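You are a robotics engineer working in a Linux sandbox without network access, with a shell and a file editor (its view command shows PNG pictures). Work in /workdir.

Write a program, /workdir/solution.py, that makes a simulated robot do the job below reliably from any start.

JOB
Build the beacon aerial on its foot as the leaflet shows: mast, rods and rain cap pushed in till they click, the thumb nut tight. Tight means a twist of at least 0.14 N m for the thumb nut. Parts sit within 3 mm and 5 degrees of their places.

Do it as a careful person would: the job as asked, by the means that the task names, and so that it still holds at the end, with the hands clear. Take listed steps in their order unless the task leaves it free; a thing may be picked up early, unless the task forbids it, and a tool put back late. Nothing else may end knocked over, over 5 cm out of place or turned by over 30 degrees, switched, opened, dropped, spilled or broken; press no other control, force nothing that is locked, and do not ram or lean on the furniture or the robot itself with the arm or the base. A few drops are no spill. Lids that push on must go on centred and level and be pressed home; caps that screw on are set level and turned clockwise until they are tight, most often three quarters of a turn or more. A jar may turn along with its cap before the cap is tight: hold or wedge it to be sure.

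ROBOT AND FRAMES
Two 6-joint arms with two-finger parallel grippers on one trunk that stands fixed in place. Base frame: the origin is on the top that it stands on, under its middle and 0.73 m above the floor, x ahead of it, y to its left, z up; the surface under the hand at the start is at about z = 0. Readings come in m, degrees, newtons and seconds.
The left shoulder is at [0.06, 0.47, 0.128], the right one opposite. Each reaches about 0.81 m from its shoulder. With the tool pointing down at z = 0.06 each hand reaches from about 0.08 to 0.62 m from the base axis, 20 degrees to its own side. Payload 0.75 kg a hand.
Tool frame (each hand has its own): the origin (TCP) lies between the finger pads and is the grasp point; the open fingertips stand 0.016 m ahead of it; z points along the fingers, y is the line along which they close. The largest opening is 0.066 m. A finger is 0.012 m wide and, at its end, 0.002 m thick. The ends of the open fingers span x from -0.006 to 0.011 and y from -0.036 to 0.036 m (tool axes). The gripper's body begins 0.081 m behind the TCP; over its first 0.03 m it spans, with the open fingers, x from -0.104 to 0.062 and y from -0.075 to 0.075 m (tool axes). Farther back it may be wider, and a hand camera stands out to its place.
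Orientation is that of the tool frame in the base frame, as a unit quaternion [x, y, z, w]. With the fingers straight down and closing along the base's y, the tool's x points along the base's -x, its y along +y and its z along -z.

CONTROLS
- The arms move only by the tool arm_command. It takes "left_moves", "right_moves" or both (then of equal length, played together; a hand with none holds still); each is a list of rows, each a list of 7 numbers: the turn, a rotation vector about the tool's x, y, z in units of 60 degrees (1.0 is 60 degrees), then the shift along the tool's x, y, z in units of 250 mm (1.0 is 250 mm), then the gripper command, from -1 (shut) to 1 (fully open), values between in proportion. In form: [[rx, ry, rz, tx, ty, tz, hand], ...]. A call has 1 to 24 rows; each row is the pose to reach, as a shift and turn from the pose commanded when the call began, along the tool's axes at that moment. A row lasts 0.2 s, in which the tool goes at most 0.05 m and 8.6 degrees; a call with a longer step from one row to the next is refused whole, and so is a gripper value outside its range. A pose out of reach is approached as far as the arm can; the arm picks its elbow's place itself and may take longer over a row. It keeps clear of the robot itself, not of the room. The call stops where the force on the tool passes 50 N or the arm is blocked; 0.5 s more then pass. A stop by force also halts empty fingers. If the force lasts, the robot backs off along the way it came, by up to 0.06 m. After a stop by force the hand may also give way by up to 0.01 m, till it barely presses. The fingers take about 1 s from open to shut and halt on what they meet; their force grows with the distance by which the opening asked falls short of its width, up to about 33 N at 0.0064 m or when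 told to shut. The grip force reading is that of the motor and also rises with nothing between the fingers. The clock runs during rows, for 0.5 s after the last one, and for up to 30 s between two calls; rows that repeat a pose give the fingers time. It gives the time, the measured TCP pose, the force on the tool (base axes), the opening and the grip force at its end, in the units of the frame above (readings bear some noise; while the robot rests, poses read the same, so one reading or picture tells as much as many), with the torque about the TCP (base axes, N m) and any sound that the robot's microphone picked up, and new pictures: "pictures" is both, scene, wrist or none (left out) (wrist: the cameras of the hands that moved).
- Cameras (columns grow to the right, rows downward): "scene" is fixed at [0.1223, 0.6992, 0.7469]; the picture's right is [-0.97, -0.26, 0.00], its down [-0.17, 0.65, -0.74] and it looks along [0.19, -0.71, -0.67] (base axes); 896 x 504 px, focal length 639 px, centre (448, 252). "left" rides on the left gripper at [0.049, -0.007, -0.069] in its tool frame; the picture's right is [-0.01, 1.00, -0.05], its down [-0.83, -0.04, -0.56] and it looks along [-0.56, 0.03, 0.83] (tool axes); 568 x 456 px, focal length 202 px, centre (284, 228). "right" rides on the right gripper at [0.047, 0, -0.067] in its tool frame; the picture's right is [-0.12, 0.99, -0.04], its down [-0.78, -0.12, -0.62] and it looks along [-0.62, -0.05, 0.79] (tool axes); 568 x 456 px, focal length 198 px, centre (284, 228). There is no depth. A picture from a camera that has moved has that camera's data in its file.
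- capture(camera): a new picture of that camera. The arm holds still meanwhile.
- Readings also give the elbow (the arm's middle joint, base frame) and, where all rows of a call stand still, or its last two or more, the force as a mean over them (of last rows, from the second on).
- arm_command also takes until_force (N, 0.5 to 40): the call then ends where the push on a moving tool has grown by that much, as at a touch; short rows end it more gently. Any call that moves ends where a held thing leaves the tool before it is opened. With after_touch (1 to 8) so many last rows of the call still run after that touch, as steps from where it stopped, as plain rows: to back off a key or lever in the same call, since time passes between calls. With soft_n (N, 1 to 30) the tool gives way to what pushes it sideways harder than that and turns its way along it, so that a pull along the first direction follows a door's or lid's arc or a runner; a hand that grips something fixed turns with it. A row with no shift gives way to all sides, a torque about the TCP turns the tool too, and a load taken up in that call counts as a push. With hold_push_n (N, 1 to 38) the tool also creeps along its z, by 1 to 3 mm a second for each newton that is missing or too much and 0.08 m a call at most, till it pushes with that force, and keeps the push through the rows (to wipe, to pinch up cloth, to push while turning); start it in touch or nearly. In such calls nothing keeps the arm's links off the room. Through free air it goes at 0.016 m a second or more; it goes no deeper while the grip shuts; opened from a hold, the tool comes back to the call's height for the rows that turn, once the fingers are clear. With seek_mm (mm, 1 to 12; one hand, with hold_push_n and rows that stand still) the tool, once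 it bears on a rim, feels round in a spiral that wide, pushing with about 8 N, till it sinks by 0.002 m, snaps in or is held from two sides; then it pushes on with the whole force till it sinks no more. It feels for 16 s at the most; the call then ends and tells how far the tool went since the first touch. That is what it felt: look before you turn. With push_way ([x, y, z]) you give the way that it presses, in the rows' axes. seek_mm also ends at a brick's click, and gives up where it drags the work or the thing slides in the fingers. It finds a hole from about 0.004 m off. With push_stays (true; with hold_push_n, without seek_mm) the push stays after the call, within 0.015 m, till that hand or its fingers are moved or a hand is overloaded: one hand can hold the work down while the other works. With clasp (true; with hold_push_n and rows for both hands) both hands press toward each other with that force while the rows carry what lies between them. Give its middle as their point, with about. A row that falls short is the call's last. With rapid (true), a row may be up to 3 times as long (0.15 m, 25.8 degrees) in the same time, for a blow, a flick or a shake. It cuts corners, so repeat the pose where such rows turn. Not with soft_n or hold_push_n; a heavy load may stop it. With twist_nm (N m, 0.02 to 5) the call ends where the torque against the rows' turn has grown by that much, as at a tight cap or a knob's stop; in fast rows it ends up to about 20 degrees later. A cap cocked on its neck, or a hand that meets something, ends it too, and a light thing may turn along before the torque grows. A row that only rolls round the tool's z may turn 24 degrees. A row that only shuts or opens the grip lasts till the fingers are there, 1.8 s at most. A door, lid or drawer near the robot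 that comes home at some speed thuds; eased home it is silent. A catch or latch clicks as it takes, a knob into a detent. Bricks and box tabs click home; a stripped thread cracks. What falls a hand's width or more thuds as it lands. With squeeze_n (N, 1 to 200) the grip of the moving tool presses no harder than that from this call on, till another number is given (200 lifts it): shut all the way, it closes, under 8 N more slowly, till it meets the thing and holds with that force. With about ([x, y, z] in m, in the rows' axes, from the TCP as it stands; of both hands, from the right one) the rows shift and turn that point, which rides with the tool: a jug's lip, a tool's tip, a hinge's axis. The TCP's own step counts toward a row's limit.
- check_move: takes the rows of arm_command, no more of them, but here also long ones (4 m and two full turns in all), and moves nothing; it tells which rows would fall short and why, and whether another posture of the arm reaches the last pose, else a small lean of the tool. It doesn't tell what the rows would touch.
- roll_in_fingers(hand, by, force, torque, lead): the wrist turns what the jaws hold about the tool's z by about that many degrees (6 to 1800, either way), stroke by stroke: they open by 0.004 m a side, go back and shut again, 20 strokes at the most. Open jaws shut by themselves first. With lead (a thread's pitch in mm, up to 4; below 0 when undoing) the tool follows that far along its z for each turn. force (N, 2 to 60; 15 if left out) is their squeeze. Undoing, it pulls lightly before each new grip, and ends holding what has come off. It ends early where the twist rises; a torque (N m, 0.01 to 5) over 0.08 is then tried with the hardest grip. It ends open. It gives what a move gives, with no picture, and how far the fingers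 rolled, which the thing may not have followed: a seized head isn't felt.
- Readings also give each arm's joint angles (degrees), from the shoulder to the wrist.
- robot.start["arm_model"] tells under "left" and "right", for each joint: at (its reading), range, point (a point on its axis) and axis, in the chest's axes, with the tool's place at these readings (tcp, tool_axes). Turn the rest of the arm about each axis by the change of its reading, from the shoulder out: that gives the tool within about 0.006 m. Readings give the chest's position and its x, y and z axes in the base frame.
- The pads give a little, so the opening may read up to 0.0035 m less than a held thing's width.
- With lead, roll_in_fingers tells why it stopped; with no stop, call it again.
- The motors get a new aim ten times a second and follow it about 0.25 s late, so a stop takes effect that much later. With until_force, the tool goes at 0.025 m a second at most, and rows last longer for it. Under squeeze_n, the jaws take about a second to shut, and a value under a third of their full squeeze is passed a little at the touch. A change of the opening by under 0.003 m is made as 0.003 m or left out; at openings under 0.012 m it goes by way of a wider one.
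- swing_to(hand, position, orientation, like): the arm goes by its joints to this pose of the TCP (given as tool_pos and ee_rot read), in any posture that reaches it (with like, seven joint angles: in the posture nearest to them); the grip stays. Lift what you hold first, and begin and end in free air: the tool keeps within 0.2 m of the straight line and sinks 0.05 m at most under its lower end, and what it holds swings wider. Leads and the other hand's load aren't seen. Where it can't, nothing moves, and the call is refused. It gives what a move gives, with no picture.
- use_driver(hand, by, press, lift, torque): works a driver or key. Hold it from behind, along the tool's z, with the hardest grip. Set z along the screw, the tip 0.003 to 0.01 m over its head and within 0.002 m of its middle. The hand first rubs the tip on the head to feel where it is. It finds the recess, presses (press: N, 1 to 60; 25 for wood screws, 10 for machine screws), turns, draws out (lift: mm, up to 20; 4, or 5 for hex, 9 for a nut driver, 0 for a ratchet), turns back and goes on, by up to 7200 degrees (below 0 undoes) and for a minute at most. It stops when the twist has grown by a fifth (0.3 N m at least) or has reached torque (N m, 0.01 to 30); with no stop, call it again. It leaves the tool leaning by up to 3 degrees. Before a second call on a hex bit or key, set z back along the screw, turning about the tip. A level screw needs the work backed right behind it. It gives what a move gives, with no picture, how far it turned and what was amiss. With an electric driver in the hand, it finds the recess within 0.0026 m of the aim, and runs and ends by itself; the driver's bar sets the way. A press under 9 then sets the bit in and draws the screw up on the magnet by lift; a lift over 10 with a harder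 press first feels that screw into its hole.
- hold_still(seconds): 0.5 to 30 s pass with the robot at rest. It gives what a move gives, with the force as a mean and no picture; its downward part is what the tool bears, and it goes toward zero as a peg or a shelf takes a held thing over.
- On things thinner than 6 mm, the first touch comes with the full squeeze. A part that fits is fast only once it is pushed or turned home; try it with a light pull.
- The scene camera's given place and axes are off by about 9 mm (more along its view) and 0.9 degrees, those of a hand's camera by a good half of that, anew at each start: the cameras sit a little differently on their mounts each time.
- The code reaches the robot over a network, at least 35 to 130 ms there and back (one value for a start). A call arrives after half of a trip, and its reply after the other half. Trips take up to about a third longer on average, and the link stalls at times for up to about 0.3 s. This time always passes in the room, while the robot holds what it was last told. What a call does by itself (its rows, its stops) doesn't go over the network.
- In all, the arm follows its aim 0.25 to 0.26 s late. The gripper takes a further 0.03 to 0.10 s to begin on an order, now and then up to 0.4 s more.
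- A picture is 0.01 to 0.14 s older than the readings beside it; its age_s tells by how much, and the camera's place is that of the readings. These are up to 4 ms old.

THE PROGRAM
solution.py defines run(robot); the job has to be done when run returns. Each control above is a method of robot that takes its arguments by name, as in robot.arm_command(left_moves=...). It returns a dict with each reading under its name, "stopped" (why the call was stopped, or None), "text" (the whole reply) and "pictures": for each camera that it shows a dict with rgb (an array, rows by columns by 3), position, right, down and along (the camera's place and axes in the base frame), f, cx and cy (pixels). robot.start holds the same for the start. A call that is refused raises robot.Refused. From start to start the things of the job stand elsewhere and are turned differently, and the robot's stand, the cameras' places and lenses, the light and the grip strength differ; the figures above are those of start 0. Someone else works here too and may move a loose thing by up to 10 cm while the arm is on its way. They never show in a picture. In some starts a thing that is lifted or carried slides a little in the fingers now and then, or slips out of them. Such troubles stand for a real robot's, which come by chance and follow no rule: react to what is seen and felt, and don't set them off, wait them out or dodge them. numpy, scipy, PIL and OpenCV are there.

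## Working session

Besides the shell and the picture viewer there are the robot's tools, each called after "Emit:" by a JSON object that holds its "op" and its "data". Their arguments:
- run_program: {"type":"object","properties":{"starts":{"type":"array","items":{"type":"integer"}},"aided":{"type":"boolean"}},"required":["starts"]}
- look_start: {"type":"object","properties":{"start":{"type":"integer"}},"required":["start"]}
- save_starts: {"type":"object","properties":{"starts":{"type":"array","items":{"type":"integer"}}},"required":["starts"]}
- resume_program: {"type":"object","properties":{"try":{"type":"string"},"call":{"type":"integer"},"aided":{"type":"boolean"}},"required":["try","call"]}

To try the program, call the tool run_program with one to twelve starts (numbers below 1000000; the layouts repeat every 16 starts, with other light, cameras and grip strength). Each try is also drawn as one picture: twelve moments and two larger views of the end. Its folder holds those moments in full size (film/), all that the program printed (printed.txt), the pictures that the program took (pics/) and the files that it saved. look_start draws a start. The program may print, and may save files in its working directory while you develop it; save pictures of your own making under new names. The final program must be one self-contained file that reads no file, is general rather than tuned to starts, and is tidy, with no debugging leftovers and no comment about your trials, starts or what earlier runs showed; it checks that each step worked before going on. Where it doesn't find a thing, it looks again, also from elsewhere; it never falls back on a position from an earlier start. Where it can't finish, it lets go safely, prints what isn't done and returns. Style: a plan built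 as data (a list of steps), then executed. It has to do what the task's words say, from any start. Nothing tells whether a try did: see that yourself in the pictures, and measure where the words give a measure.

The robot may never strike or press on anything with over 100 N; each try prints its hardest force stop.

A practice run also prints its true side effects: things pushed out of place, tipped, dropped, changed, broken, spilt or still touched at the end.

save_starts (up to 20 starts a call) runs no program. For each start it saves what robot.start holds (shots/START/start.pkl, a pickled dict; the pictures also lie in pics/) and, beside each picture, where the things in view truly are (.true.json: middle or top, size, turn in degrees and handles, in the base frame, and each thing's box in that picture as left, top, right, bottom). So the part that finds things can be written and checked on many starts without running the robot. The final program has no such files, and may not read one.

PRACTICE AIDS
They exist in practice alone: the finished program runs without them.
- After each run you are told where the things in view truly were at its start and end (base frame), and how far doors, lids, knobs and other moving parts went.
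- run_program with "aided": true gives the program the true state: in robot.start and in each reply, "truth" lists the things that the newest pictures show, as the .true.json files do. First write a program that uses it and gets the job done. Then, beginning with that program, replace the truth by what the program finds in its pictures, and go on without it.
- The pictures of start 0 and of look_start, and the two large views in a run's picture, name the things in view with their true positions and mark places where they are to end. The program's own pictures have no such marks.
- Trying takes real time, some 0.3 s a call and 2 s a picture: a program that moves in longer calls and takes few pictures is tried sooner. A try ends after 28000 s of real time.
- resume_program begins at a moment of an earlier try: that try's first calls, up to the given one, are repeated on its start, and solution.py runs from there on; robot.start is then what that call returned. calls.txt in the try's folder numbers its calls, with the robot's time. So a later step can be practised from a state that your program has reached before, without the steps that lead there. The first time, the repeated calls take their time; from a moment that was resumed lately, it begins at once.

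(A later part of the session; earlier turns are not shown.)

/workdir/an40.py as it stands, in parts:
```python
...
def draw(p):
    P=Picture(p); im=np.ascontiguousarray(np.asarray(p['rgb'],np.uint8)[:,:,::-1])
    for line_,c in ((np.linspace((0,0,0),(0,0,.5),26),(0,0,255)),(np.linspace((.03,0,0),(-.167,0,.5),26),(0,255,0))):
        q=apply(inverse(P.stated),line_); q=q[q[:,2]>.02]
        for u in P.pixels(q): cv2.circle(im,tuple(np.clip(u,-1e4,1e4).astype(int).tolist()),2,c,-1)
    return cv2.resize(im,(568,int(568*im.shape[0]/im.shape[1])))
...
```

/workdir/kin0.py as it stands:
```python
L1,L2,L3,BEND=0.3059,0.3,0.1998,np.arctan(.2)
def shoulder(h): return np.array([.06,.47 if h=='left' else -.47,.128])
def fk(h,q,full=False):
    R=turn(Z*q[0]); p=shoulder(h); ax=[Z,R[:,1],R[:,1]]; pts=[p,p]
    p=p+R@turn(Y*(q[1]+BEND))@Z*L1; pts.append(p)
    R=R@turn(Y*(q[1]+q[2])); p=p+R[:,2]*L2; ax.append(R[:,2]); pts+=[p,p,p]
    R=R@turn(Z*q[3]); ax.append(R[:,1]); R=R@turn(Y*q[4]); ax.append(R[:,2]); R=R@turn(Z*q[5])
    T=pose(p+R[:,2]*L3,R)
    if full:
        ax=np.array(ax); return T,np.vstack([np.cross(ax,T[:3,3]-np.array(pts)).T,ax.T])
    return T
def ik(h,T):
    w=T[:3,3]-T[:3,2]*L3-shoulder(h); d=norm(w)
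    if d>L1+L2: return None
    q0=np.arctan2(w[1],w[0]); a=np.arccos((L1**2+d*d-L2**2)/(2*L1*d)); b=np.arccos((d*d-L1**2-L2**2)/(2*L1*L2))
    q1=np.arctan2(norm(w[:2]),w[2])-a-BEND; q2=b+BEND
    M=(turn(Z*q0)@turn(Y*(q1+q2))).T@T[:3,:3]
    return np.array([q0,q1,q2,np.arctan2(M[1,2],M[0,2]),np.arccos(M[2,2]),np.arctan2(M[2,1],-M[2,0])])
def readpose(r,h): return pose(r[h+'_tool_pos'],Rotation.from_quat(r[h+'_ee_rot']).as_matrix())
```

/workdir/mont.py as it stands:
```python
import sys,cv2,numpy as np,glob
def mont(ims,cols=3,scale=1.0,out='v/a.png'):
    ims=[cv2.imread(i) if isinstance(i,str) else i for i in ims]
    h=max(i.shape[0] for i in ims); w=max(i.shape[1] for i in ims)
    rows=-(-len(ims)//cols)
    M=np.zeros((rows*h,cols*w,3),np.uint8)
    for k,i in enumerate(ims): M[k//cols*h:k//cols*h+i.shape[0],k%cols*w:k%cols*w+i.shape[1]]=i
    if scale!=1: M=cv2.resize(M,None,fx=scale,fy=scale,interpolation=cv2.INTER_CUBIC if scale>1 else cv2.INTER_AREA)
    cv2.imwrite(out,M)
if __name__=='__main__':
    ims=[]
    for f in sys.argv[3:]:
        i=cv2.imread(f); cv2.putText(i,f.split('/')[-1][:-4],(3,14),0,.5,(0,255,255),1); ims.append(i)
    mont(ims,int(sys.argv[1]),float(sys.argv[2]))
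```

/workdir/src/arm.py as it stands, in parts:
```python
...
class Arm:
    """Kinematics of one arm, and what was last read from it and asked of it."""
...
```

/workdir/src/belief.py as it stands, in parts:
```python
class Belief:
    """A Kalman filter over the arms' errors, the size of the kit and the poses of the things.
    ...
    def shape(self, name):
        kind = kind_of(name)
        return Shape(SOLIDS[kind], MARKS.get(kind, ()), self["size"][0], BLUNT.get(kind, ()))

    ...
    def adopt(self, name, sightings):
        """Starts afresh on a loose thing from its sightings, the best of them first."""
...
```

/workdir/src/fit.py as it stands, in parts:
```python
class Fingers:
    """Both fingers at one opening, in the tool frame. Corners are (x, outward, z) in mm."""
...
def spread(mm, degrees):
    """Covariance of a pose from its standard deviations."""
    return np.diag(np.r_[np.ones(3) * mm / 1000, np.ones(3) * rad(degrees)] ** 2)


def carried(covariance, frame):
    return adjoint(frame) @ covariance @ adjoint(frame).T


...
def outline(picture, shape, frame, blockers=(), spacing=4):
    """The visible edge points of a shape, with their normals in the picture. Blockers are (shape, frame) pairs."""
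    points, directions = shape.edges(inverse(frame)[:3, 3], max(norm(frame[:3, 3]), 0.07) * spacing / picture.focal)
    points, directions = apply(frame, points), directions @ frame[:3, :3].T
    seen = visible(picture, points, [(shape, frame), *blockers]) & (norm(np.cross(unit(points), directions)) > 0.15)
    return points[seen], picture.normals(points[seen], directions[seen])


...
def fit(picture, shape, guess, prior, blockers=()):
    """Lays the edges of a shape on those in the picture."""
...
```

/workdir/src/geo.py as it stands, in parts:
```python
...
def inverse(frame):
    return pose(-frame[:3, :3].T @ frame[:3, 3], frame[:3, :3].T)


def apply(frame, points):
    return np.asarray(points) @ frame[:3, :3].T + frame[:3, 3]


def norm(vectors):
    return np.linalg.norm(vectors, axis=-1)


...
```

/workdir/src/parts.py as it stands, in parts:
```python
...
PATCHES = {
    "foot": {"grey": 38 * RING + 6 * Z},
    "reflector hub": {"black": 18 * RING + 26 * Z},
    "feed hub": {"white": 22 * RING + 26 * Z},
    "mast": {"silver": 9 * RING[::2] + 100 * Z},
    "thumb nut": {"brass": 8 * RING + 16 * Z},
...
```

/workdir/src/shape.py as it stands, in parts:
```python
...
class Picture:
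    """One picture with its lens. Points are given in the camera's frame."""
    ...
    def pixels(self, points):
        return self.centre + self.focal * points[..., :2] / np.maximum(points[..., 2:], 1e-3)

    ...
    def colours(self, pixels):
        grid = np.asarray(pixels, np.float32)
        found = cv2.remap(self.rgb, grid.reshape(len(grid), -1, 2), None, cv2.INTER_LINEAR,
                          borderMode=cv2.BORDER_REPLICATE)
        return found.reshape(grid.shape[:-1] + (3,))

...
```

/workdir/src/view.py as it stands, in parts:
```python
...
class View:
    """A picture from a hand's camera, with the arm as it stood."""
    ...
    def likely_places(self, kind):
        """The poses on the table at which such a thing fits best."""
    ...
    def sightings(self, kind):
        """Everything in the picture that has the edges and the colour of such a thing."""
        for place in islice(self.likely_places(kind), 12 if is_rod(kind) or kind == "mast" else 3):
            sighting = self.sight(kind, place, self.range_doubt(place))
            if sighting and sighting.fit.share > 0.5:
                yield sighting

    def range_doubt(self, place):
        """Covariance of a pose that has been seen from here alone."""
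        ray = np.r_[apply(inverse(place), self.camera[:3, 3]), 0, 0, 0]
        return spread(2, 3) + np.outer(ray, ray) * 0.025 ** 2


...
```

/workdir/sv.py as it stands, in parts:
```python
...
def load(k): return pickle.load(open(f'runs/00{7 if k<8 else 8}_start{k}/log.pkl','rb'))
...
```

```bash
cd /workdir && ls runs/025_start5/pics | head -60 | tr '\n' ' '; rm -f v/a.png; python3 mont.py 3 0.9 $(ls runs/025_start5/pics/*left.png | sed -n '2p;6p;7p;8p') $(ls runs/025_start10/pics/*left.png | sed -n '3p') $(ls runs/025_start10/pics/*right.png | sed -n '3p')
```

```text
000_left.json 000_left.png 000_right.json 000_right.png 000_scene.json 000_scene.png 004_left.json 004_left.png 006_left.json 006_left.png 009_left.json 009_left.png 011_left.json 011_left.png 014_left.json 014_left.png 018_right.json 018_right.png 020_right.json 020_right.png 023_right.json 023_right.png 025_right.json 025_right.png 028_right.json 028_right.png 032_left.json 032_left.png 035_left.json 035_left.png 037_left.json 037_left.png 040_left.json 040_left.png 042_left.json 042_left.png 045_left.json 045_left.png 048_left.json 048_left.png 051_left.json 051_left.png 054_left.json 054_left.png 058_right.json 058_right.png 062_left.json 062_left.png 064_left.json 064_left.png 067_left.json 067_left.png 069_left.json 069_left.png 072_left.json 072_left.png 074_left.json 074_left.png 077_left.json 077_left.png 
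```

View /workdir/v/a.png

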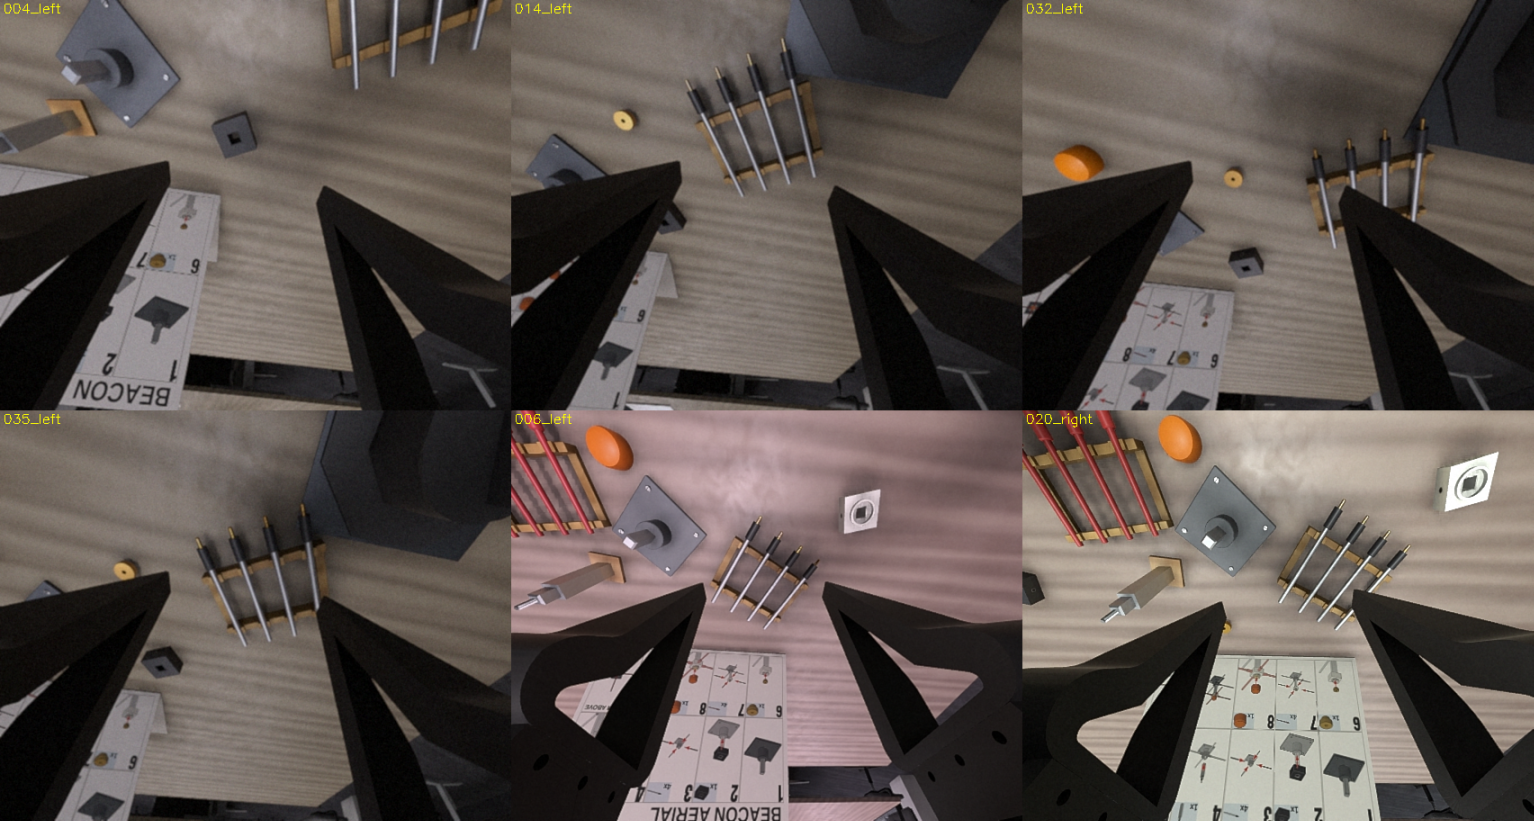

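```bash
cd /workdir && awk -F'[[ ]' '($2>=195 && $2<=262) || ($2>=290 && $2<=303)|| ($2>=415 && $2<=450)' runs/025_start10/log.txt | grep -v "inch gap" | cut -c1-120; rm -f v/a.png; python3 mont.py 3 0.5 $(ls runs/025_start10/o0{24,25,26,41,42,43,45,76}*.jpg | awk 'NR%2==1' | head -9)
```

```text
[196 365s]   track reflector hub ok 0.91/159 [ 0.  0. -0.] [ 0. -0.  0.] s 0.974
[196 365s]   track foot ok 0.93/239 [0.2 0.7 0.2] [ 0.2  0.  -0.1] s 0.974
[202 372s] push gap 45.1 lat [ 0.4  0.7 -0. ] rot [-0.1  0.   0.1] F 0.8 of 0 [ 0.2 -1.9 -0.8]
[203 373s] push gap 41.0 lat [ 0.1  0.5 -0. ] rot [ 0.1 -0.1  0. ] F 0.1 of 3 [-0.8 -3.3 -0.1]
[204 374s] push gap 35.8 lat [ 0.1 -0.2 -0. ] rot [ 0.2 -0.1 -0.1] F -0.3 of 2 [ 0.6 -2.7  0.3]
[205 375s] push gap 31.8 lat [ 0.1 -0.4 -0. ] rot [ 0.3 -0.1 -0.1] F 0.6 of 1 [-0.7 -2.8 -0.6]
[206 376s] push gap 28.8 lat [ 0.1 -0.2 -0. ] rot [ 0.1 -0.  -0.1] F 1.3 of 0 [ 0.6 -1.3 -1.3]
[207 377s] push gap 25.8 lat [-0.  -0.3  0. ] rot [ 0.1 -0.  -0.1] F 0.5 of 0 [ 0.7 -2.2 -0.5]
[208 378s] push gap 23.0 lat [ 0.2 -0.2 -0. ] rot [-0.1 -0.1 -0. ] F 0.4 of 0 [ 1.1 -2.4 -0.4]
[209 379s] push gap 20.3 lat [ 0.1 -0.3 -0. ] rot [-0.1 -0.1 -0. ] F 0.4 of 0 [ 1.  -2.2 -0.4]
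[210 380s] push gap 17.5 lat [ 0.1 -0.3 -0. ] rot [-0.1 -0.1 -0. ] F 1.1 of 0 [ 0.4 -1.3 -1.1]
[211 381s] push gap 14.7 lat [-0.  -0.5  0. ] rot [-0.1 -0.1 -0. ] F 1.6 of 0 [ 0.8 -1.3 -1.6]
[212 382s] push gap 12.2 lat [-0.  -0.5  0. ] rot [-0.  -0.1  0. ] F 1.0 of 0 [ 1.1 -2.7 -1. ]
[213 383s] push gap 9.6 lat [ 0.2 -0.5 -0. ] rot [ 0.1 -0.1  0.2] F 1.9 of 0 [ 1.8 -1.5 -1.9]
[214 384s] push gap 7.1 lat [ 0.1 -0.4 -0. ] rot [ 0.1 -0.1  0.2] F 1.7 of 0 [ 0.9 -0.2 -1.7]
[215 385s] push gap 4.5 lat [ 0.2 -0.4 -0. ] rot [ 0.1 -0.1  0.2] F 2.3 of 0 [ 1.2 -0.5 -2.3]
[216 386s] push gap 3.7 lat [ 0.1 -0.5 -0. ] rot [ 0.1 -0.1  0.2] F 1.8 of 0 [ 1.7 -0.7 -1.8]
[217 387s] push gap 2.9 lat [ 0.  -0.5 -0. ] rot [ 0.1 -0.1  0.2] F 1.4 of 0 [ 1.3 -1.  -1.4]
[218 388s] push gap 1.5 lat [-0.2 -0.7  0. ] rot [-0.  -0.1  0. ] F 0.9 of 0 [ 0.7 -3.1 -0.9]
[219 388s] push gap 0.1 lat [ 0.  -0.4 -0. ] rot [-0.  -0.1  0. ] F 0.4 of 0 [ 0.7 -1.8 -0.4]
[220 390s] push gap -0.3 lat [ 0.  -0.4 -0. ] rot [-0.  -0.1  0. ] F 2.1 of 0 [ 0.7 -2.8 -2.1]
[221 390s] push gap -0.4 lat [ 0.1 -0.4 -0. ] rot [ 0.1  0.2 -0.3] F 11.8 of 3 [  1.5  -4.7 -11.8]
[222 392s] push gap -0.4 lat [ 0.2 -0.4 -0. ] rot [ 0.   0.2 -0.6] F 13.6 of 6 [  1.4  -6.1 -13.6]
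[223 392s] push gap -0.4 lat [ 0.2 -0.4 -0. ] rot [-0.   0.1 -0.6] F 12.7 of 9 [  0.3  -2.9 -12.7]
[224 393s] push gap -0.8 lat [ 0.2 -0.6 -0. ] rot [-0.   0.  -0.7] F 17.4 of 12 [  1.4  -1.7 -17.4]
[225 395s] TRY reflector hub (0, 0) gap -0.8 False
[226 395s]   track reflector hub ok 0.92/132 [-0.2 -0.   0.1] [-0.1  0.4 -0.1] s 0.974
[226 395s]   track foot ok 0.74/257 [0.1 0.5 0.3] [ 0.4  0.1 -0.1] s 0.973
[226 395s] SEATED reflector hub [ 0.3  0.4 -0.7] [0.3 0.  0.7]
[229 400s]   track reflector hub ok 0.91/135 [ 0.1 -0.  -0.5] [0.2 0.1 0.7] s 0.973
[229 400s]   track foot ok 0.88/152 [ 0.1 -0.2  0.3] [0.3 0.  0. ] s 0.974
[229 400s] RESULT reflector hub [ 0.   0.2 -0.6] [0.2 0.1 0.6]
[229 400s] CHECKPOINT 1
[229 400s] PLAN reflector rod 1 right -2.3 None
[231 404s]   track reflector rod 1 ok 0.49/64 [-0.7 -4.7  3.2] [-2.   5.1 -0. ] s 0.973
[233 406s]   track reflector rod 1 ok 0.51/85 [-0.1 -0.8  0.5] [-0.5 -0.9  0. ] s 0.972
[235 408s]   track reflector rod 1 ok 0.58/115 [-0.3 -0.3  0.4] [-0.2 -0.7  0. ] s 0.972
[242 417s] grip reflector rod 1 10.9 of 12.5
[244 420s]   track reflector rod 1 ok 0.63/106 [-1.3  0.4  1. ] [0.4 3.1 0. ] s 0.972
[246 424s]   track reflector rod 1 ok 0.56/97 [-1.  -0.  -1.5] [0.1 1.7 0. ] s 0.972
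[246 424s]   track reflector hub ok 0.98/59 [0.4 0.7 1.1] [-0.1  0.  -0.1] s 0.972
[248 426s]   track reflector rod 1 ok 0.60/102 [-0.7  0.  -0.6] [0.  0.2 0. ] s 0.972
[248 426s]   track reflector hub ok 0.99/84 [0.  0.3 0.1] [ 0.2 -0.  -0.1] s 0.972
[250 428s]   track reflector rod 1 ok 0.58/99 [-0.4  0.  -0.3] [-0.  0.  0.] s 0.972
[250 428s]   track reflector hub ok 0.95/96 [-0.   0.5  0.4] [ 0.3 -0.1 -0.3] s 0.972
[257 436s] push gap 11.7 lat [0.5 0.4 0.9] rot [0.3 0.2 0.6] F -0.5 of 0 [ 0.  -0.7 -1.3]
[258 437s] push gap 11.6 lat [0.  0.  0.8] rot [0.1 0.3 0.2] F 4.7 of 3 [-3.3  3.4 -1. ]
[259 438s] push gap 11.6 lat [-0.3 -0.3  0.9] rot [ 0.2  0.3 -0. ] F 7.7 of 6 [-6.5  4.5 -1.4]
[260 439s] push gap 11.5 lat [-0.3 -0.3  0.8] rot [ 0.2  0.3 -0. ] F 10.3 of 9 [-8.7  6.   0.2]
[261 441s] TRY reflector rod 1 (0, 0) gap 11.5 False
[291 473s]   track reflector rod 1 ok 0.59/103 [-0.1  0.1 -1.6] [ 0.3  1.3 -0. ] s 0.972
[291 473s]   track reflector hub ok 1.00/110 [0.  0.3 0.2] [ 1.1  0.3 -1.1] s 0.972
[292 474s]   track reflector rod 1 ok 0.62/106 [-0.7  0.  -1.8] [ 0.1  1.4 -0. ] s 0.972
[292 474s]   track reflector hub ok 0.98/107 [-0.   0.1  0.1] [-0.5  0.1 -0. ] s 0.972
[297 479s] push gap 10.8 lat [ 0.2  0.2 -0. ] rot [0.1 0.1 0.1] F -0.9 of 0 [ 1.2 -0.2  1.1]
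[298 480s] push gap 10.7 lat [ 0.4  0.4 -0. ] rot [0.  0.1 0.5] F -0.2 of 0 [1.6 1.1 0.2]
[299 481s] push gap 9.9 lat [ 0.6  0.5 -0. ] rot [0.1 0.  0.5] F 2.5 of 3 [-0.8  2.6  1.9]
[300 482s] push gap 9.9 lat [ 0.7  0.6 -0. ] rot [0.3 0.1 0.5] F 3.0 of 2 [-1.6  2.6  0.5]
[301 483s] push gap 9.7 lat [ 0.6  0.6 -0.1] rot [0.1 0.  0.5] F 4.2 of 5 [-3.4  2.6  0.4]
[302 484s] push gap 9.4 lat [ 0.5  0.5 -0.2] rot [0.2 0.1 0.4] F 9.2 of 8 [-7.2  5.9 -0.7]
[303 486s] TRY reflector rod 1 (1.5, 0) gap 9.4 False
[415 624s]   track reflector rod 1 ok 0.87/139 [0.5 0.  0.1] [ 0.1 -1.  -0. ] s 0.972
[415 624s]   track reflector hub ok 0.90/94 [0.7 0.4 1. ] [ 0.2 -0.   0. ] s 0.972
[417 626s]   track reflector rod 1 ok 0.90/144 [0.5 0.  0.1] [ 0.  -0.2  0. ] s 0.972
[417 626s]   track reflector hub ok 0.82/127 [-0.1  0.1  0.1] [-0.  -0.1  0.1] s 0.972
[419 628s]   track reflector rod 1 ok 0.87/139 [0.3 0.  0.1] [ 0.  -0.1 -0. ] s 0.972
[419 628s]   track reflector hub ok 0.87/102 [0.2 0.4 0. ] [ 0. -0. -0.] s 0.972
[425 635s] push gap 11.5 lat [-0.8 -0.7 -3.2] rot [-0.2  0.4  0.1] F -0.7 of 0 [ 1.6  0.5 -0.4]
[426 636s] push gap 11.7 lat [-1.  -0.9 -3.9] rot [-0.1  0.3  0.2] F 3.7 of 3 [-1.   4.1  1. ]
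[427 637s] push gap 11.7 lat [-1.  -0.9 -4. ] rot [-0.1  0.3  0.2] F 7.6 of 6 [-5.3  5.4 -0.1]
[428 638s] push gap 11.7 lat [-1.1 -0.9 -4.1] rot [-0.1  0.3  0.2] F 10.9 of 9 [-8.5  7.  -0.7]
[429 640s] TRY reflector rod 1 (0, 0) gap 11.7 False
[433 644s]   track reflector rod 1 ok 0.87/139 [0.2 0.  0.1] [ 0. -0. -0.] s 0.972
[433 644s]   track reflector hub ok 0.84/103 [-0.2 -0.2 -0.2] [-0.   0.  -0.3] s 0.972
[434 645s]   track reflector rod 1 ok 0.87/139 [0.1 0.  0. ] [ 0. -0. -0.] s 0.972
[434 645s]   track reflector hub ok 0.84/103 [-0.1 -0.  -0.1] [-0.1  0.   0. ] s 0.972
[440 652s] push gap 10.6 lat [ 0.2  0.2 -0.4] rot [0.1 0.1 0.1] F 0.4 of 0 [ 0.1  0.6 -0.6]
[441 653s] push gap 10.2 lat [ 0.3  0.3 -0.4] rot [-0.   0.1  0.2] F -0.4 of 0 [ 0.9  0.3 -0.2]
[442 654s] push gap 1.3 lat [ 0.4  0.3 -0.2] rot [ 0.2  0.2 -0.8] F 2.1 of 3 [-0.1  2.7 -0.1]
[443 655s] push gap 1.1 lat [ 0.4  0.4 -0.2] rot [ 0.4  0.3 -0.3] F 3.7 of 2 [ 1.3  6.1 -0.7]
[444 656s] push gap 1.0 lat [ 0.3  0.3 -0.3] rot [ 0.4  0.4 -0.2] F 6.3 of 5 [-2.6  6.1 -0.4]
[445 657s] push gap 0.9 lat [ 0.3  0.3 -0.3] rot [ 0.4  0.4 -0.2] F 10.5 of 8 [-5.8  8.9 -0.8]
[446 658s] push gap 0.8 lat [ 0.3  0.3 -0.4] rot [ 0.4  0.3 -0.2] F 13.7 of 11 [-7.3 11.8  0.8]
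[447 659s] push gap 0.1 lat [ 0.5  0.5 -0.4] rot [ 0.4  0.4 -0.2] F 15.4 of 14 [-8.8 12.8  0. ]
[448 661s] push gap 0.1 lat [ 0.5  0.5 -0.4] rot [ 0.6  0.4 -0.2] F 15.3 of 13 [-8.5 12.9 -0.5]
[449 662s] TEXT ['heard: snap']
[449 662s] push gap -8.3 lat [ 0.7  0.7 -0.1] rot [ 0.5  0.7 -0.7] F 12.4 of 16 [-10.5   7.2  -0.2]
[450 664s] TRY reflector rod 1 (0, 0) gap -8.3 Truels: cannot access 'runs/025_start10/o042*.jpg': No such file or directory
```

View /workdir/v/a.png

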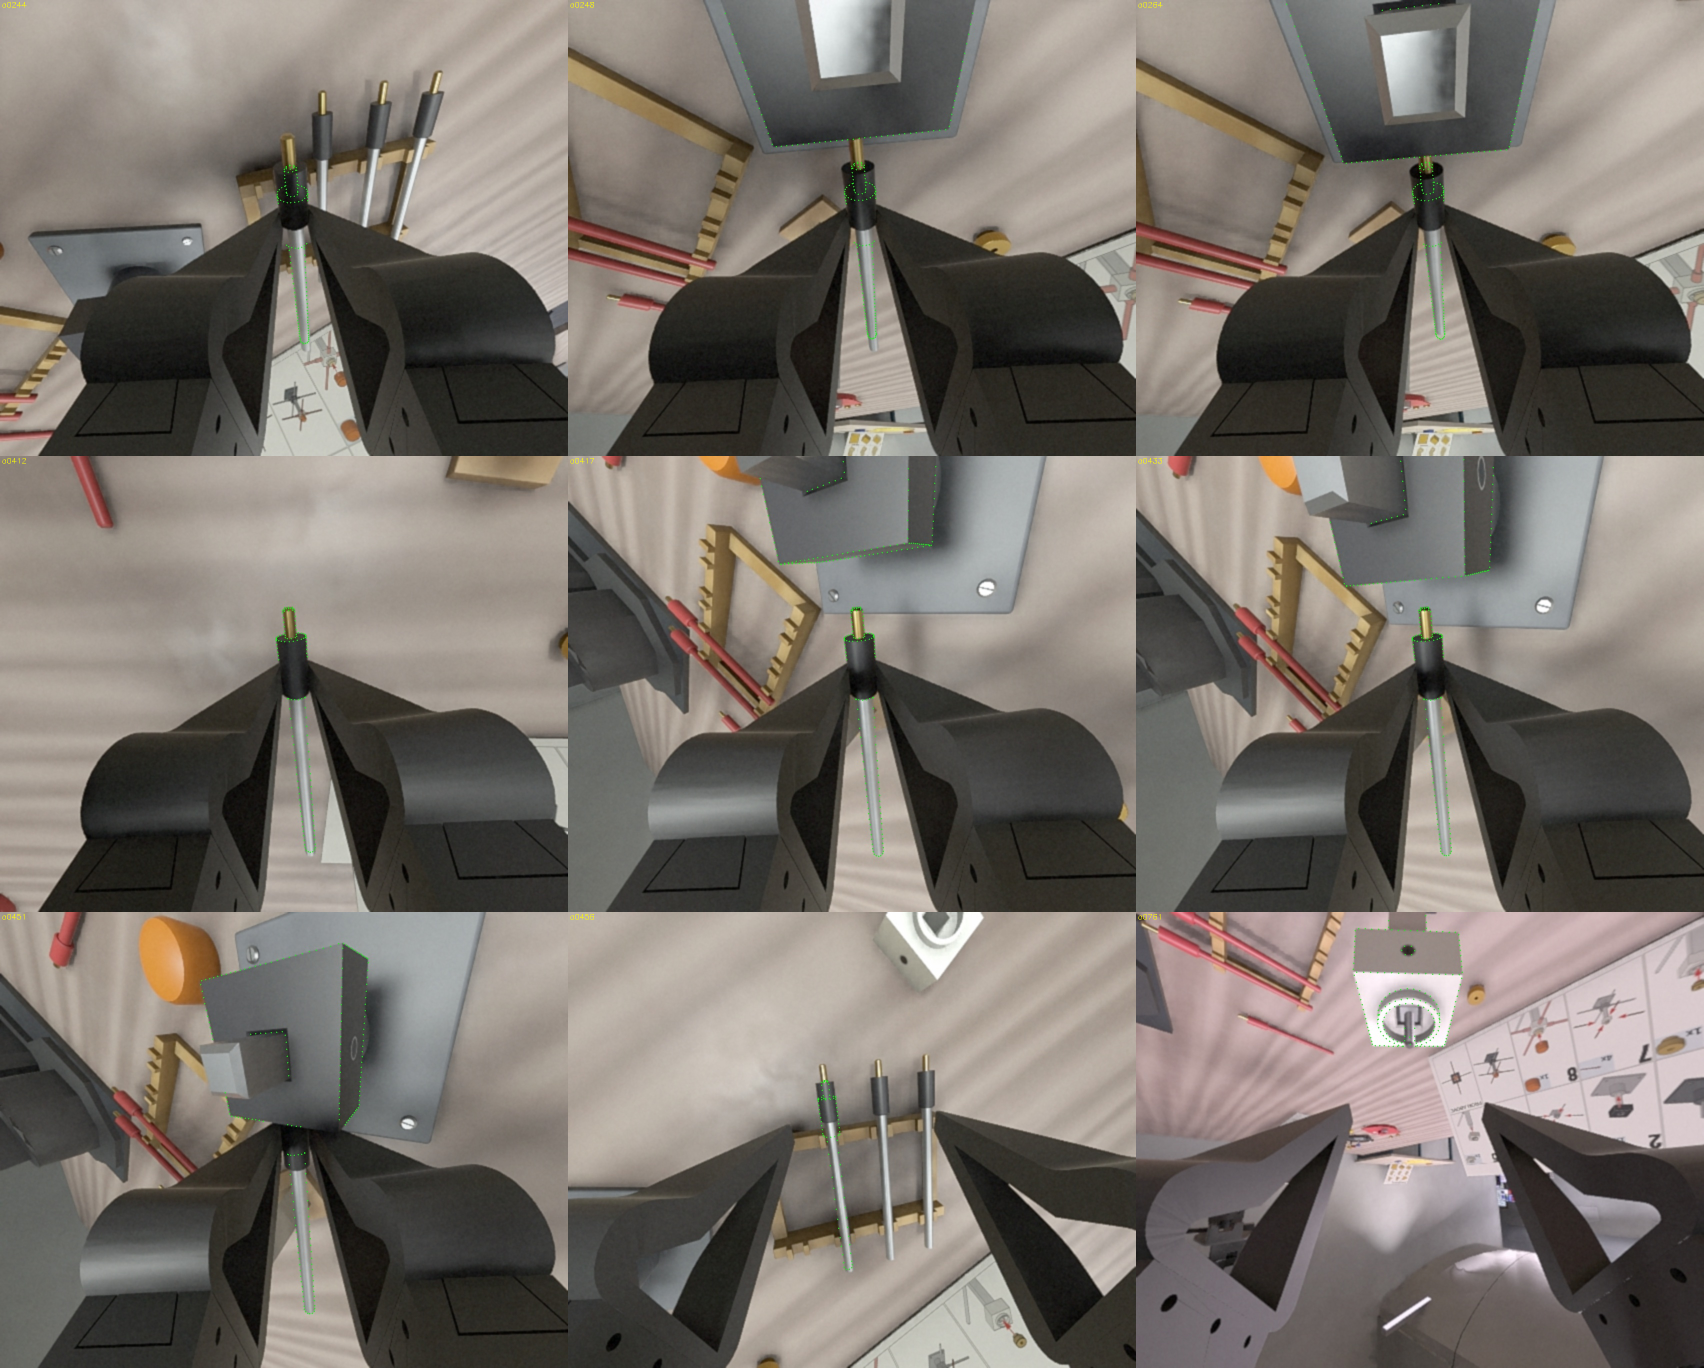

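```bash
cd /workdir && cat dev.py | head -30; cat runs/025_start5/pics/014_left.json | head -c 600; echo; head -c 900 runs/025_start5/calls.txt; cat an17.py
```

```text
import os
os.environ['OMP_NUM_THREADS']='1'
exec(open('src/geo.py').read()+open('src/shape.py').read()+open('src/fit.py').read()+''.join(open(f'src/{n}.py').read() for n in('parts','arm','belief','view','room','paths','grasps'))+open('kin0.py').read())
import pickle,sys,json,glob
from mont import mont
from scipy.optimize import least_squares
np.set_printoptions(precision=2,suppress=True,linewidth=200)
def match(pic,px,nr,reach,sig):
    off,st=pic.crossings(px,nr,reach)
    w=np.where(st>1.5,st/(st+6),0); sc=w*np.exp(-.5*(off/sig)**2); k=sc.argmax(1); i=np.arange(len(k))
    return off[i,k],w[i,k]
def dp(d): return pose(d[:3],turn(d[3:6]))
def draw(pic,sets,zoom=2,gamma=.7,crop=None):
    im=cv2.resize((255*(np.clip(pic.rgb[:,:,::-1],0,255)/255)**gamma).astype(np.uint8),None,fx=zoom,fy=zoom,interpolation=cv2.INTER_CUBIC)
    for px,col in sets:
        for p in px:
            if abs(p).max()<3000: cv2.circle(im,tuple(np.rint((p+.5)*zoom-.5).astype(int).tolist()),1 if zoom>1.6 else 0,col,-1)
    if crop is not None:
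        x,y,w,h=[int(c*zoom) for c in crop]; x=max(x,0);y=max(y,0); im=im[y:y+h,x:x+w]
    return im
def refine_dims(make,P,sig,items,widths=(3,2.5,2,1.5,1,.8,.6,.6),psig=None):
    """items: dicts with p (picture), frame (cam<-obj), blockers; make(P)->[(shape,frame)]"""
    P=np.array(P,float);P0=P.copy()
    for width in widths:
        H=np.diag(1/np.array(sig,float)**2); g=H@(P0-P); back=[]; sh=[]
        for it in items:
            p,fr=it['p'],it['frame']
            def pts(P):
                o=[]
                for (s,at),(_,at0) in zip(make(P),B0):
{"position": [0.1466, 0.3539, 0.3083], "right": [-0.1537, 0.9881, -0.0116], "down": [0.7888, 0.1298, 0.6007], "along": [0.595, 0.0832, -0.7993], "f": 233.6, "cx": 284.0, "cy": 228.0, "age_s": 0.039}
1 4.7 s arm_command
2 6.7 s arm_command
3 7.5 s arm_command
4 9.8 s arm_command
5 10.6 s arm_command
6 12.8 s arm_command
7 13.7 s arm_command
8 16.7 s arm_command
9 17.5 s arm_command
10 20.8 s arm_command
11 21.6 s arm_command
12 23.8 s arm_command
13 27.1 s arm_command
14 27.9 s arm_command
15 30.2 s arm_command
16 31.0 s arm_command
17 33.2 s arm_command
18 34.1 s arm_command
19 37.1 s arm_command
20 37.9 s arm_command
21 41.2 s arm_command
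22 42.0 s arm_command
23 70.5 s arm_command
24 73.7 s arm_command
25 74.5 s arm_command
26 76.4 s arm_command
27 77.2 s arm_command
28 79.9 s arm_command
29 80.8 s arm_command
30 82.8 s arm_command
31 83.6 s arm_command
32 87.1 s arm_command
33 87.9 s arm_command
34 91.4 s arm_command
35 92.2 s arm_command
36 95.7 s arm_command
37 96.5 s arm_command
38 100.9 s arm_command
39 101.8 s arm_command
40 106.2 s arm_command
41 107.1 s arm_command
42 110.exec(open('sv.py').read())
import time
for k in map(int,sys.argv[1:]):
    B,V,P=survey(k); t0=time.time()
    B.adopt('foot',sorted([s for v in V for s in v.sightings('foot') if s.fit.share>.68],key=lambda s:-s.fit.share))
    print(k,'s %.3f/%.3f'%(B['size'][0],SC[k]),end=' ')
    for kind in ['reflector hub','feed hub','rain cap','thumb nut','mast','reflector rod','dipole rod']:
        o=[]
        for i,g in enumerate(list(find(kind,V))):
            if i<(4 if is_rod(kind) else 1):
                name=kind+(f' {i}' if is_rod(kind) else ''); B.adopt(name,g); e=min(norm(P[n][:3,3]-B[name][:3,3]) for n in P if kind_of(n)==kind); o.append('%.1f/%.0f'%(support(g),e*1e3))
            else: o.append('(%.1f)'%support(g)); break
        print('|',kind[:2]+kind[-3],*o,end=' ')
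    print('s %.3f %.0fs'%(B['size'][0],time.time()-t0),flush=True); pickle.dump(B.__dict__,open(f'v/B{k}.pkl','wb'))
```

```bash
cd /workdir && ls shots | tr '\n' ' '; sed -i 's/; pickle.dump(B.__dict__,open(f.v\/B{k}.pkl.,.wb.))//' an17.py; cat > sv2.py <<'E'
exec(open('sv.py').read())
from PIL import Image
def run_views(d,limit=99):
    """views of a run's first pictures from pics/ and moves.pkl"""
    start=pickle.load(open('shots/4/start.pkl','rb')); M=pickle.load(open(d+'/moves.pkl','rb'))
    def pic(f): return dict(json.load(open(f[:-3]+'json')),rgb=np.array(Image.open(f))[:,:,:3])
    arms={s:Arm(s,start) for s in('left','right')}; B=Belief(arms.values()); V=[]; cal=set()
    for f in sorted(glob.glob(d+'/pics/*t.png'))[2:2+limit]:
        s=f.split('_')[-1][:-4]; p=pic(f); arm=arms[s]; st=Picture(p).stated
        m=min((m for m in M if m['side']==s and m['rows']==1),key=lambda m:norm((m['read']@arm.mount-st)[:3,3])+.1*norm((m['read']@arm.mount-st)[:3,0]))
        arm.read,arm.angles,arm.width=m['read'],m['angles'],.0659
        if s not in cal:
            arm.mount=inverse(arm.read)@st; arm.mount=inverse(fit(Picture(p),Fingers(arm.width),inverse(arm.mount),carried(spread(4,.33),arm.mount)).frame); cal.add(s)
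        V.append(View(B,arm,p)); V[-1].f=f
    return B,V
E
cat > an41.py <<'E'
exec(open('sv2.py').read())
B,V=run_views('runs/025_start5',13)
B.adopt('foot',sorted([s for v in V[:10] for s in v.sightings('foot') if s.fit.share>.68],key=lambda s:-s.fit.share))
kind='reflector rod'; ims=[]
for v in (V[4],V[11]):
    print(v.f); sets=[]
    for pl in islice(v.likely_places(kind),12):
        guess=inverse(v.camera)@pl; f=fit(v.picture,B.shape(kind),guess,v.range_doubt(pl))
        def tint(sp):
            r,g,b=np.log((v.picture.colours(v.picture.pixels(apply(f.frame,sp*B.mm)))+4)/(v.wood+4)).T; return np.median([np.maximum(r,b),r-g,g-b],1)
        print(pl[:2,3]*1e3,'%.0f'%np.degrees(np.arctan2(pl[1,2],pl[0,2])),'%.2f/%d'%(f.share,f.count),*[tint(sp) for sp in PATCHES[kind].values()])
        sets.append((v.picture.pixels(outline(v.picture,B.shape(kind),f.frame)[0]),(0,255,0)))
    ims.append(draw(v.picture,sets,4,crop=(170,20,200,260)))
cv2.imwrite('v/a.png',np.hstack(ims))
E
rm -f v/a.png; python3 an41.py
```

```text
0 1 10 11 12 13 14 15 16 17 2 25 28 3 32 4 44 5 6 7 8 9 runs/025_start5/pics/014_left.png
[283. 344.] 115 0.52/30 [-0.42 -0.03 -0.02] [-0.92 -0.03  0.01]
[271. 377.] -55 0.44/27 [-0.78  0.05  0.08] [-0.52 -0.    0.  ]
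[214. 317.] 25 0.54/36 [-0.63  0.   -0.03] [-0.06  0.13  0.21]
[304. 311.] 120 0.47/27 [-0.3  -0.01 -0.01] [-0.69 -0.01 -0.04]
[181. 299.] 25 0.51/33 [-1.12 -0.03  0.  ] [-0.76 -0.   -0.03]
[235. 320.] 125 0.32/19 [-0.13 -0.01 -0.03] [-0.6  -0.   -0.04]
[262. 338.] -155 0.52/28 [-0.62  0.01 -0.07] [-0.45 -0.03 -0.07]
[235. 281.] -155 0.42/20 [-1.05  0.01 -0.05] [-0.64 -0.02 -0.03]
[268. 293.] 120 0.33/19 [-0.03 -0.   -0.02] [-0.46 -0.01 -0.03]
[253. 410.] -55 0.45/27 [-0.85  0.01  0.04] [-0.79  0.02 -0.06]
[139. 356.] 30 0.78/47 [-0.36 -0.07 -0.16] [0.23 0.   0.06]
[289.  59.] 45 0.56/19 [-0.22 -0.    0.03] [-0.2   0.01  0.02]
runs/025_start5/pics/035_left.png
[259. 386.] -65 0.46/31 [-0.7   0.03  0.01] [-0.73 -0.   -0.07]
[199. 263.] 25 0.48/34 [-1.19  0.02  0.01] [-0.84  0.01 -0.04]
[244. 407.] -60 0.47/32 [-0.76  0.01 -0.01] [-0.85  0.    0.03]
[289. 305.] 125 0.33/21 [-0.3   0.   -0.02] [-0.58 -0.01 -0.  ]
[262. 290.] 125 0.31/21 [-0.07 -0.01 -0.01] [-0.42 -0.01 -0.02]
[235. 320.] 125 0.48/34 [-0.25  0.   -0.02] [-0.61  0.05 -0.05]
[214. 317.] 25 0.45/34 [-0.62  0.    0.02] [-0.15  0.15  0.24]
[274. 344.] 110 0.45/25 [-0.65  0.01 -0.01] [-1.17  0.01  0.03]
[178. 299.] 25 0.45/35 [-1.44  0.07 -0.05] [-0.91 -0.01  0.02]
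[160. 323.] 30 0.67/53 [-0.76 -0.07 -0.15] [-0.14  0.15  0.35]
[184. 275.] 30 0.39/29 [-0.21  0.01 -0.05] [-0.11 -0.   -0.02]
[241. 290.] -145 0.32/21 [-1.2  -0.    0.01] [-0.15  0.12  0.28]
```

View /workdir/v/a.png

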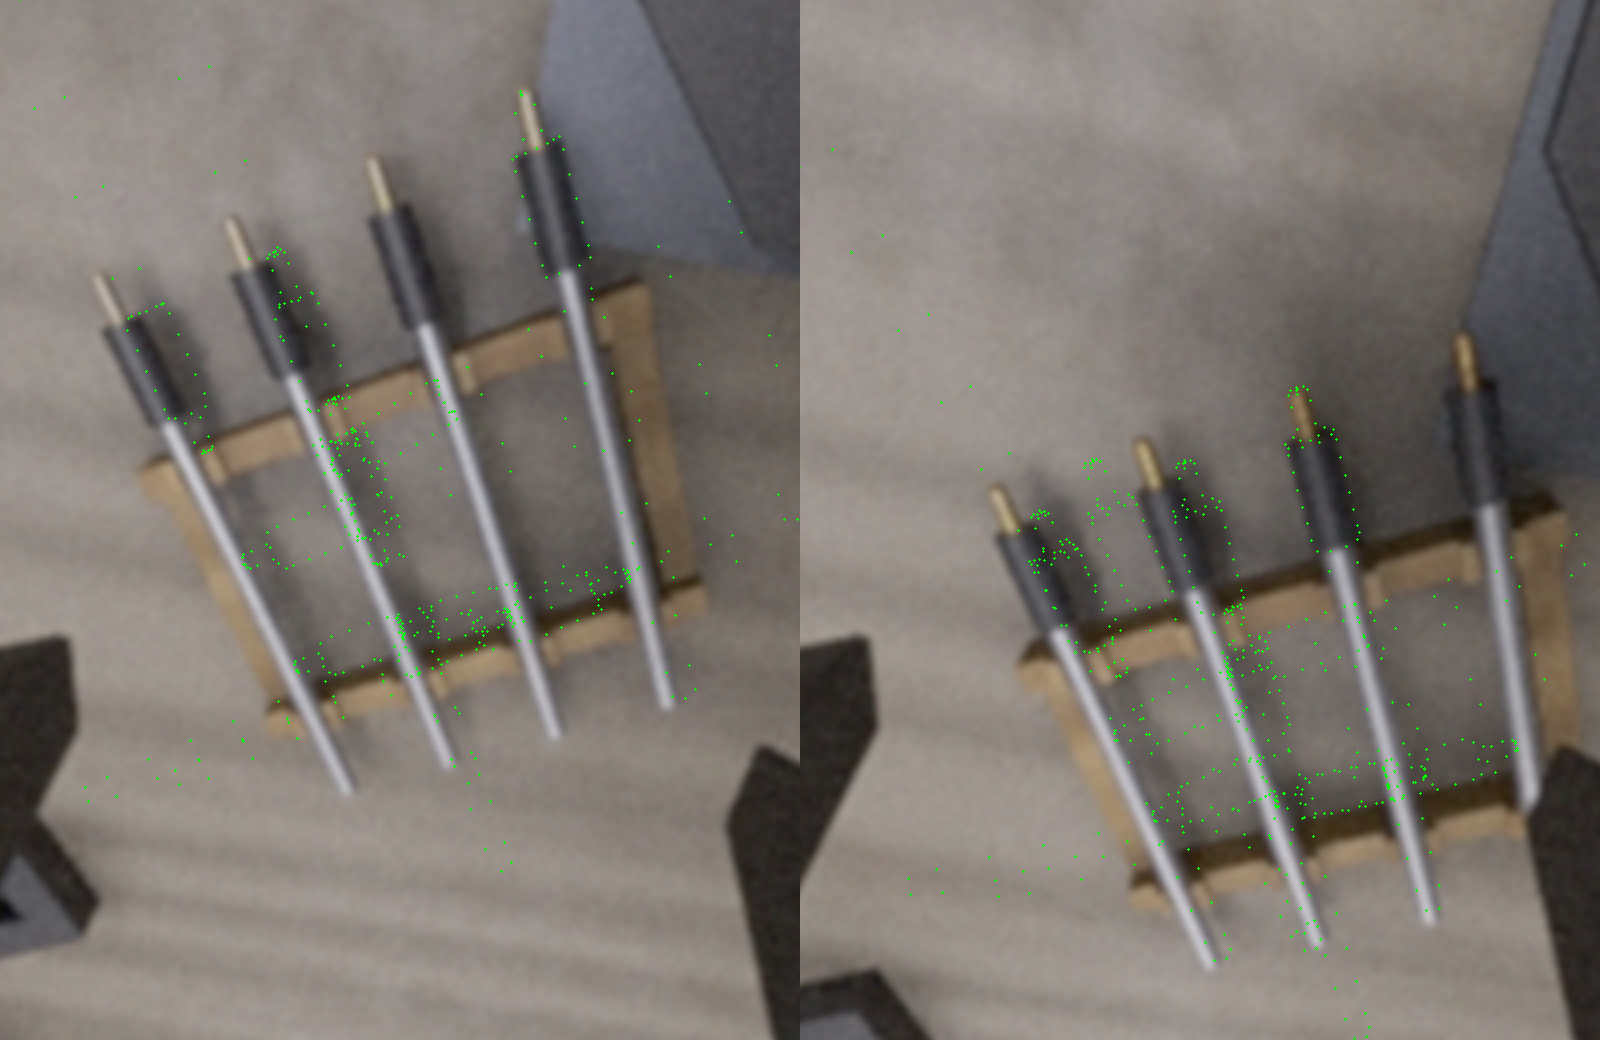

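Emit:
{"op": "save_starts", "data": {"starts": [100,101,102,103,104,105,106,107,108,109,110,111,112,113,114,115,116,117,118,119]}}

```text
shots/100: start.pkl, pics/000_scene.true.json, pics/000_right.true.json, pics/000_left.true.json
shots/101: start.pkl, pics/000_scene.true.json, pics/000_right.true.json, pics/000_left.true.json
shots/102: start.pkl, pics/000_scene.true.json, pics/000_right.true.json, pics/000_left.true.json
shots/103: start.pkl, pics/000_scene.true.json, pics/000_right.true.json, pics/000_left.true.json
shots/104: start.pkl, pics/000_scene.true.json, pics/000_right.true.json, pics/000_left.true.json
shots/105: start.pkl, pics/000_scene.true.json, pics/000_right.true.json, pics/000_left.true.json
shots/106: start.pkl, pics/000_scene.true.json, pics/000_right.true.json, pics/000_left.true.json
shots/107: start.pkl, pics/000_scene.true.json, pics/000_right.true.json, pics/000_left.true.json
shots/108: start.pkl, pics/000_scene.true.json, pics/000_right.true.json, pics/000_left.true.json
shots/109: start.pkl, pics/000_scene.true.json, pics/000_right.true.json, pics/000_left.true.json
shots/110: start.pkl, pics/000_scene.true.json, pics/000_right.true.json, pics/000_left.true.json
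shots/111: start.pkl, pics/000_scene.true.json, pics/000_right.true.json, pics/000_left.true.json
shots/112: start.pkl, pics/000_scene.true.json, pics/000_right.true.json, pics/000_left.true.json
shots/113: start.pkl, pics/000_scene.true.json, pics/000_right.true.json, pics/000_left.true.json
shots/114: start.pkl, pics/000_scene.true.json, pics/000_right.true.json, pics/000_left.true.json
shots/115: start.pkl, pics/000_scene.true.json, pics/000_right.true.json, pics/000_left.true.json
shots/116: start.pkl, pics/000_scene.true.json, pics/000_right.true.json, pics/000_left.true.json
shots/117: start.pkl, pics/000_scene.true.json, pics/000_right.true.json, pics/000_left.true.json
shots/118: start.pkl, pics/000_scene.true.json, pics/000_right.true.json, pics/000_left.true.json
shots/119: start.pkl, pics/000_scene.true.json, pics/000_right.true.json, pics/000_left.true.json
```

Emit:
{"op": "save_starts", "data": {"starts": [120,121,122,123,124,125,126,127,128,129,130,131,132,133,134,135,136,137,138,139]}}

```text
shots/120: start.pkl, pics/000_scene.true.json, pics/000_right.true.json, pics/000_left.true.json
shots/121: start.pkl, pics/000_scene.true.json, pics/000_right.true.json, pics/000_left.true.json
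shots/122: start.pkl, pics/000_scene.true.json, pics/000_right.true.json, pics/000_left.true.json
shots/123: start.pkl, pics/000_scene.true.json, pics/000_right.true.json, pics/000_left.true.json
shots/124: start.pkl, pics/000_scene.true.json, pics/000_right.true.json, pics/000_left.true.json
shots/125: start.pkl, pics/000_scene.true.json, pics/000_right.true.json, pics/000_left.true.json
shots/126: start.pkl, pics/000_scene.true.json, pics/000_right.true.json, pics/000_left.true.json
shots/127: start.pkl, pics/000_scene.true.json, pics/000_right.true.json, pics/000_left.true.json
shots/128: start.pkl, pics/000_scene.true.json, pics/000_right.true.json, pics/000_left.true.json
shots/129: start.pkl, pics/000_scene.true.json, pics/000_right.true.json, pics/000_left.true.json
shots/130: start.pkl, pics/000_scene.true.json, pics/000_right.true.json, pics/000_left.true.json
shots/131: start.pkl, pics/000_scene.true.json, pics/000_right.true.json, pics/000_left.true.json
shots/132: start.pkl, pics/000_scene.true.json, pics/000_right.true.json, pics/000_left.true.json
shots/133: start.pkl, pics/000_scene.true.json, pics/000_right.true.json, pics/000_left.true.json
shots/134: start.pkl, pics/000_scene.true.json, pics/000_right.true.json, pics/000_left.true.json
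shots/135: start.pkl, pics/000_scene.true.json, pics/000_right.true.json, pics/000_left.true.json
shots/136: start.pkl, pics/000_scene.true.json, pics/000_right.true.json, pics/000_left.true.json
shots/137: start.pkl, pics/000_scene.true.json, pics/000_right.true.json, pics/000_left.true.json
shots/138: start.pkl, pics/000_scene.true.json, pics/000_right.true.json, pics/000_left.true.json
shots/139: start.pkl, pics/000_scene.true.json, pics/000_right.true.json, pics/000_left.true.json
```

```bash
cd /workdir; ls shots/100 shots/100/pics; head -c 700 shots/100/pics/*left.true.json; rm -f v/a.png; python3 mont.py 8 0.36 $(for k in $(seq 100 139); do echo shots/$k/pics/*left.png; done)
```

```text
shots/100:
pics
start.pkl

shots/100/pics:
000_left.json
000_left.png
000_left.true.json
000_right.json
000_right.png
000_right.true.json
000_scene.json
000_scene.png
000_scene.true.json
{"time_s": 0.0, "things": [{"name": "reflector hub", "centre": [0.179, 0.117, 0.006], "size": [0.048, 0.048, 0.025], "yaw": 131.0, "tilt": 0, "foot_top_z": [-0.006, 0.019], "box": [178, 29, 232, 93]}, {"name": "feed hub", "centre": [0.426, -0.083, 0.009], "size": [0.048, 0.048, 0.031], "yaw": -119.0, "tilt": 0, "foot_top_z": [-0.006, 0.025], "box": [91, 187, 133, 224]}, {"name": "aerial mast", "centre": [0.332, -0.073, 0.072], "size": [0.021, 0.021, 0.14], "yaw": -75.0, "tilt": 0, "foot_top_z": [0.002, 0.142], "box": [8, 150, 112, 184]}, {"name": "reflector rod", "centre": [0.374, 0.352, 0.017], "size": [0.012, 0.012, 0.171], "yaw": -128.0, "tilt": 90, "foot_top_z": [0.011, 0.023], "box": [2
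```

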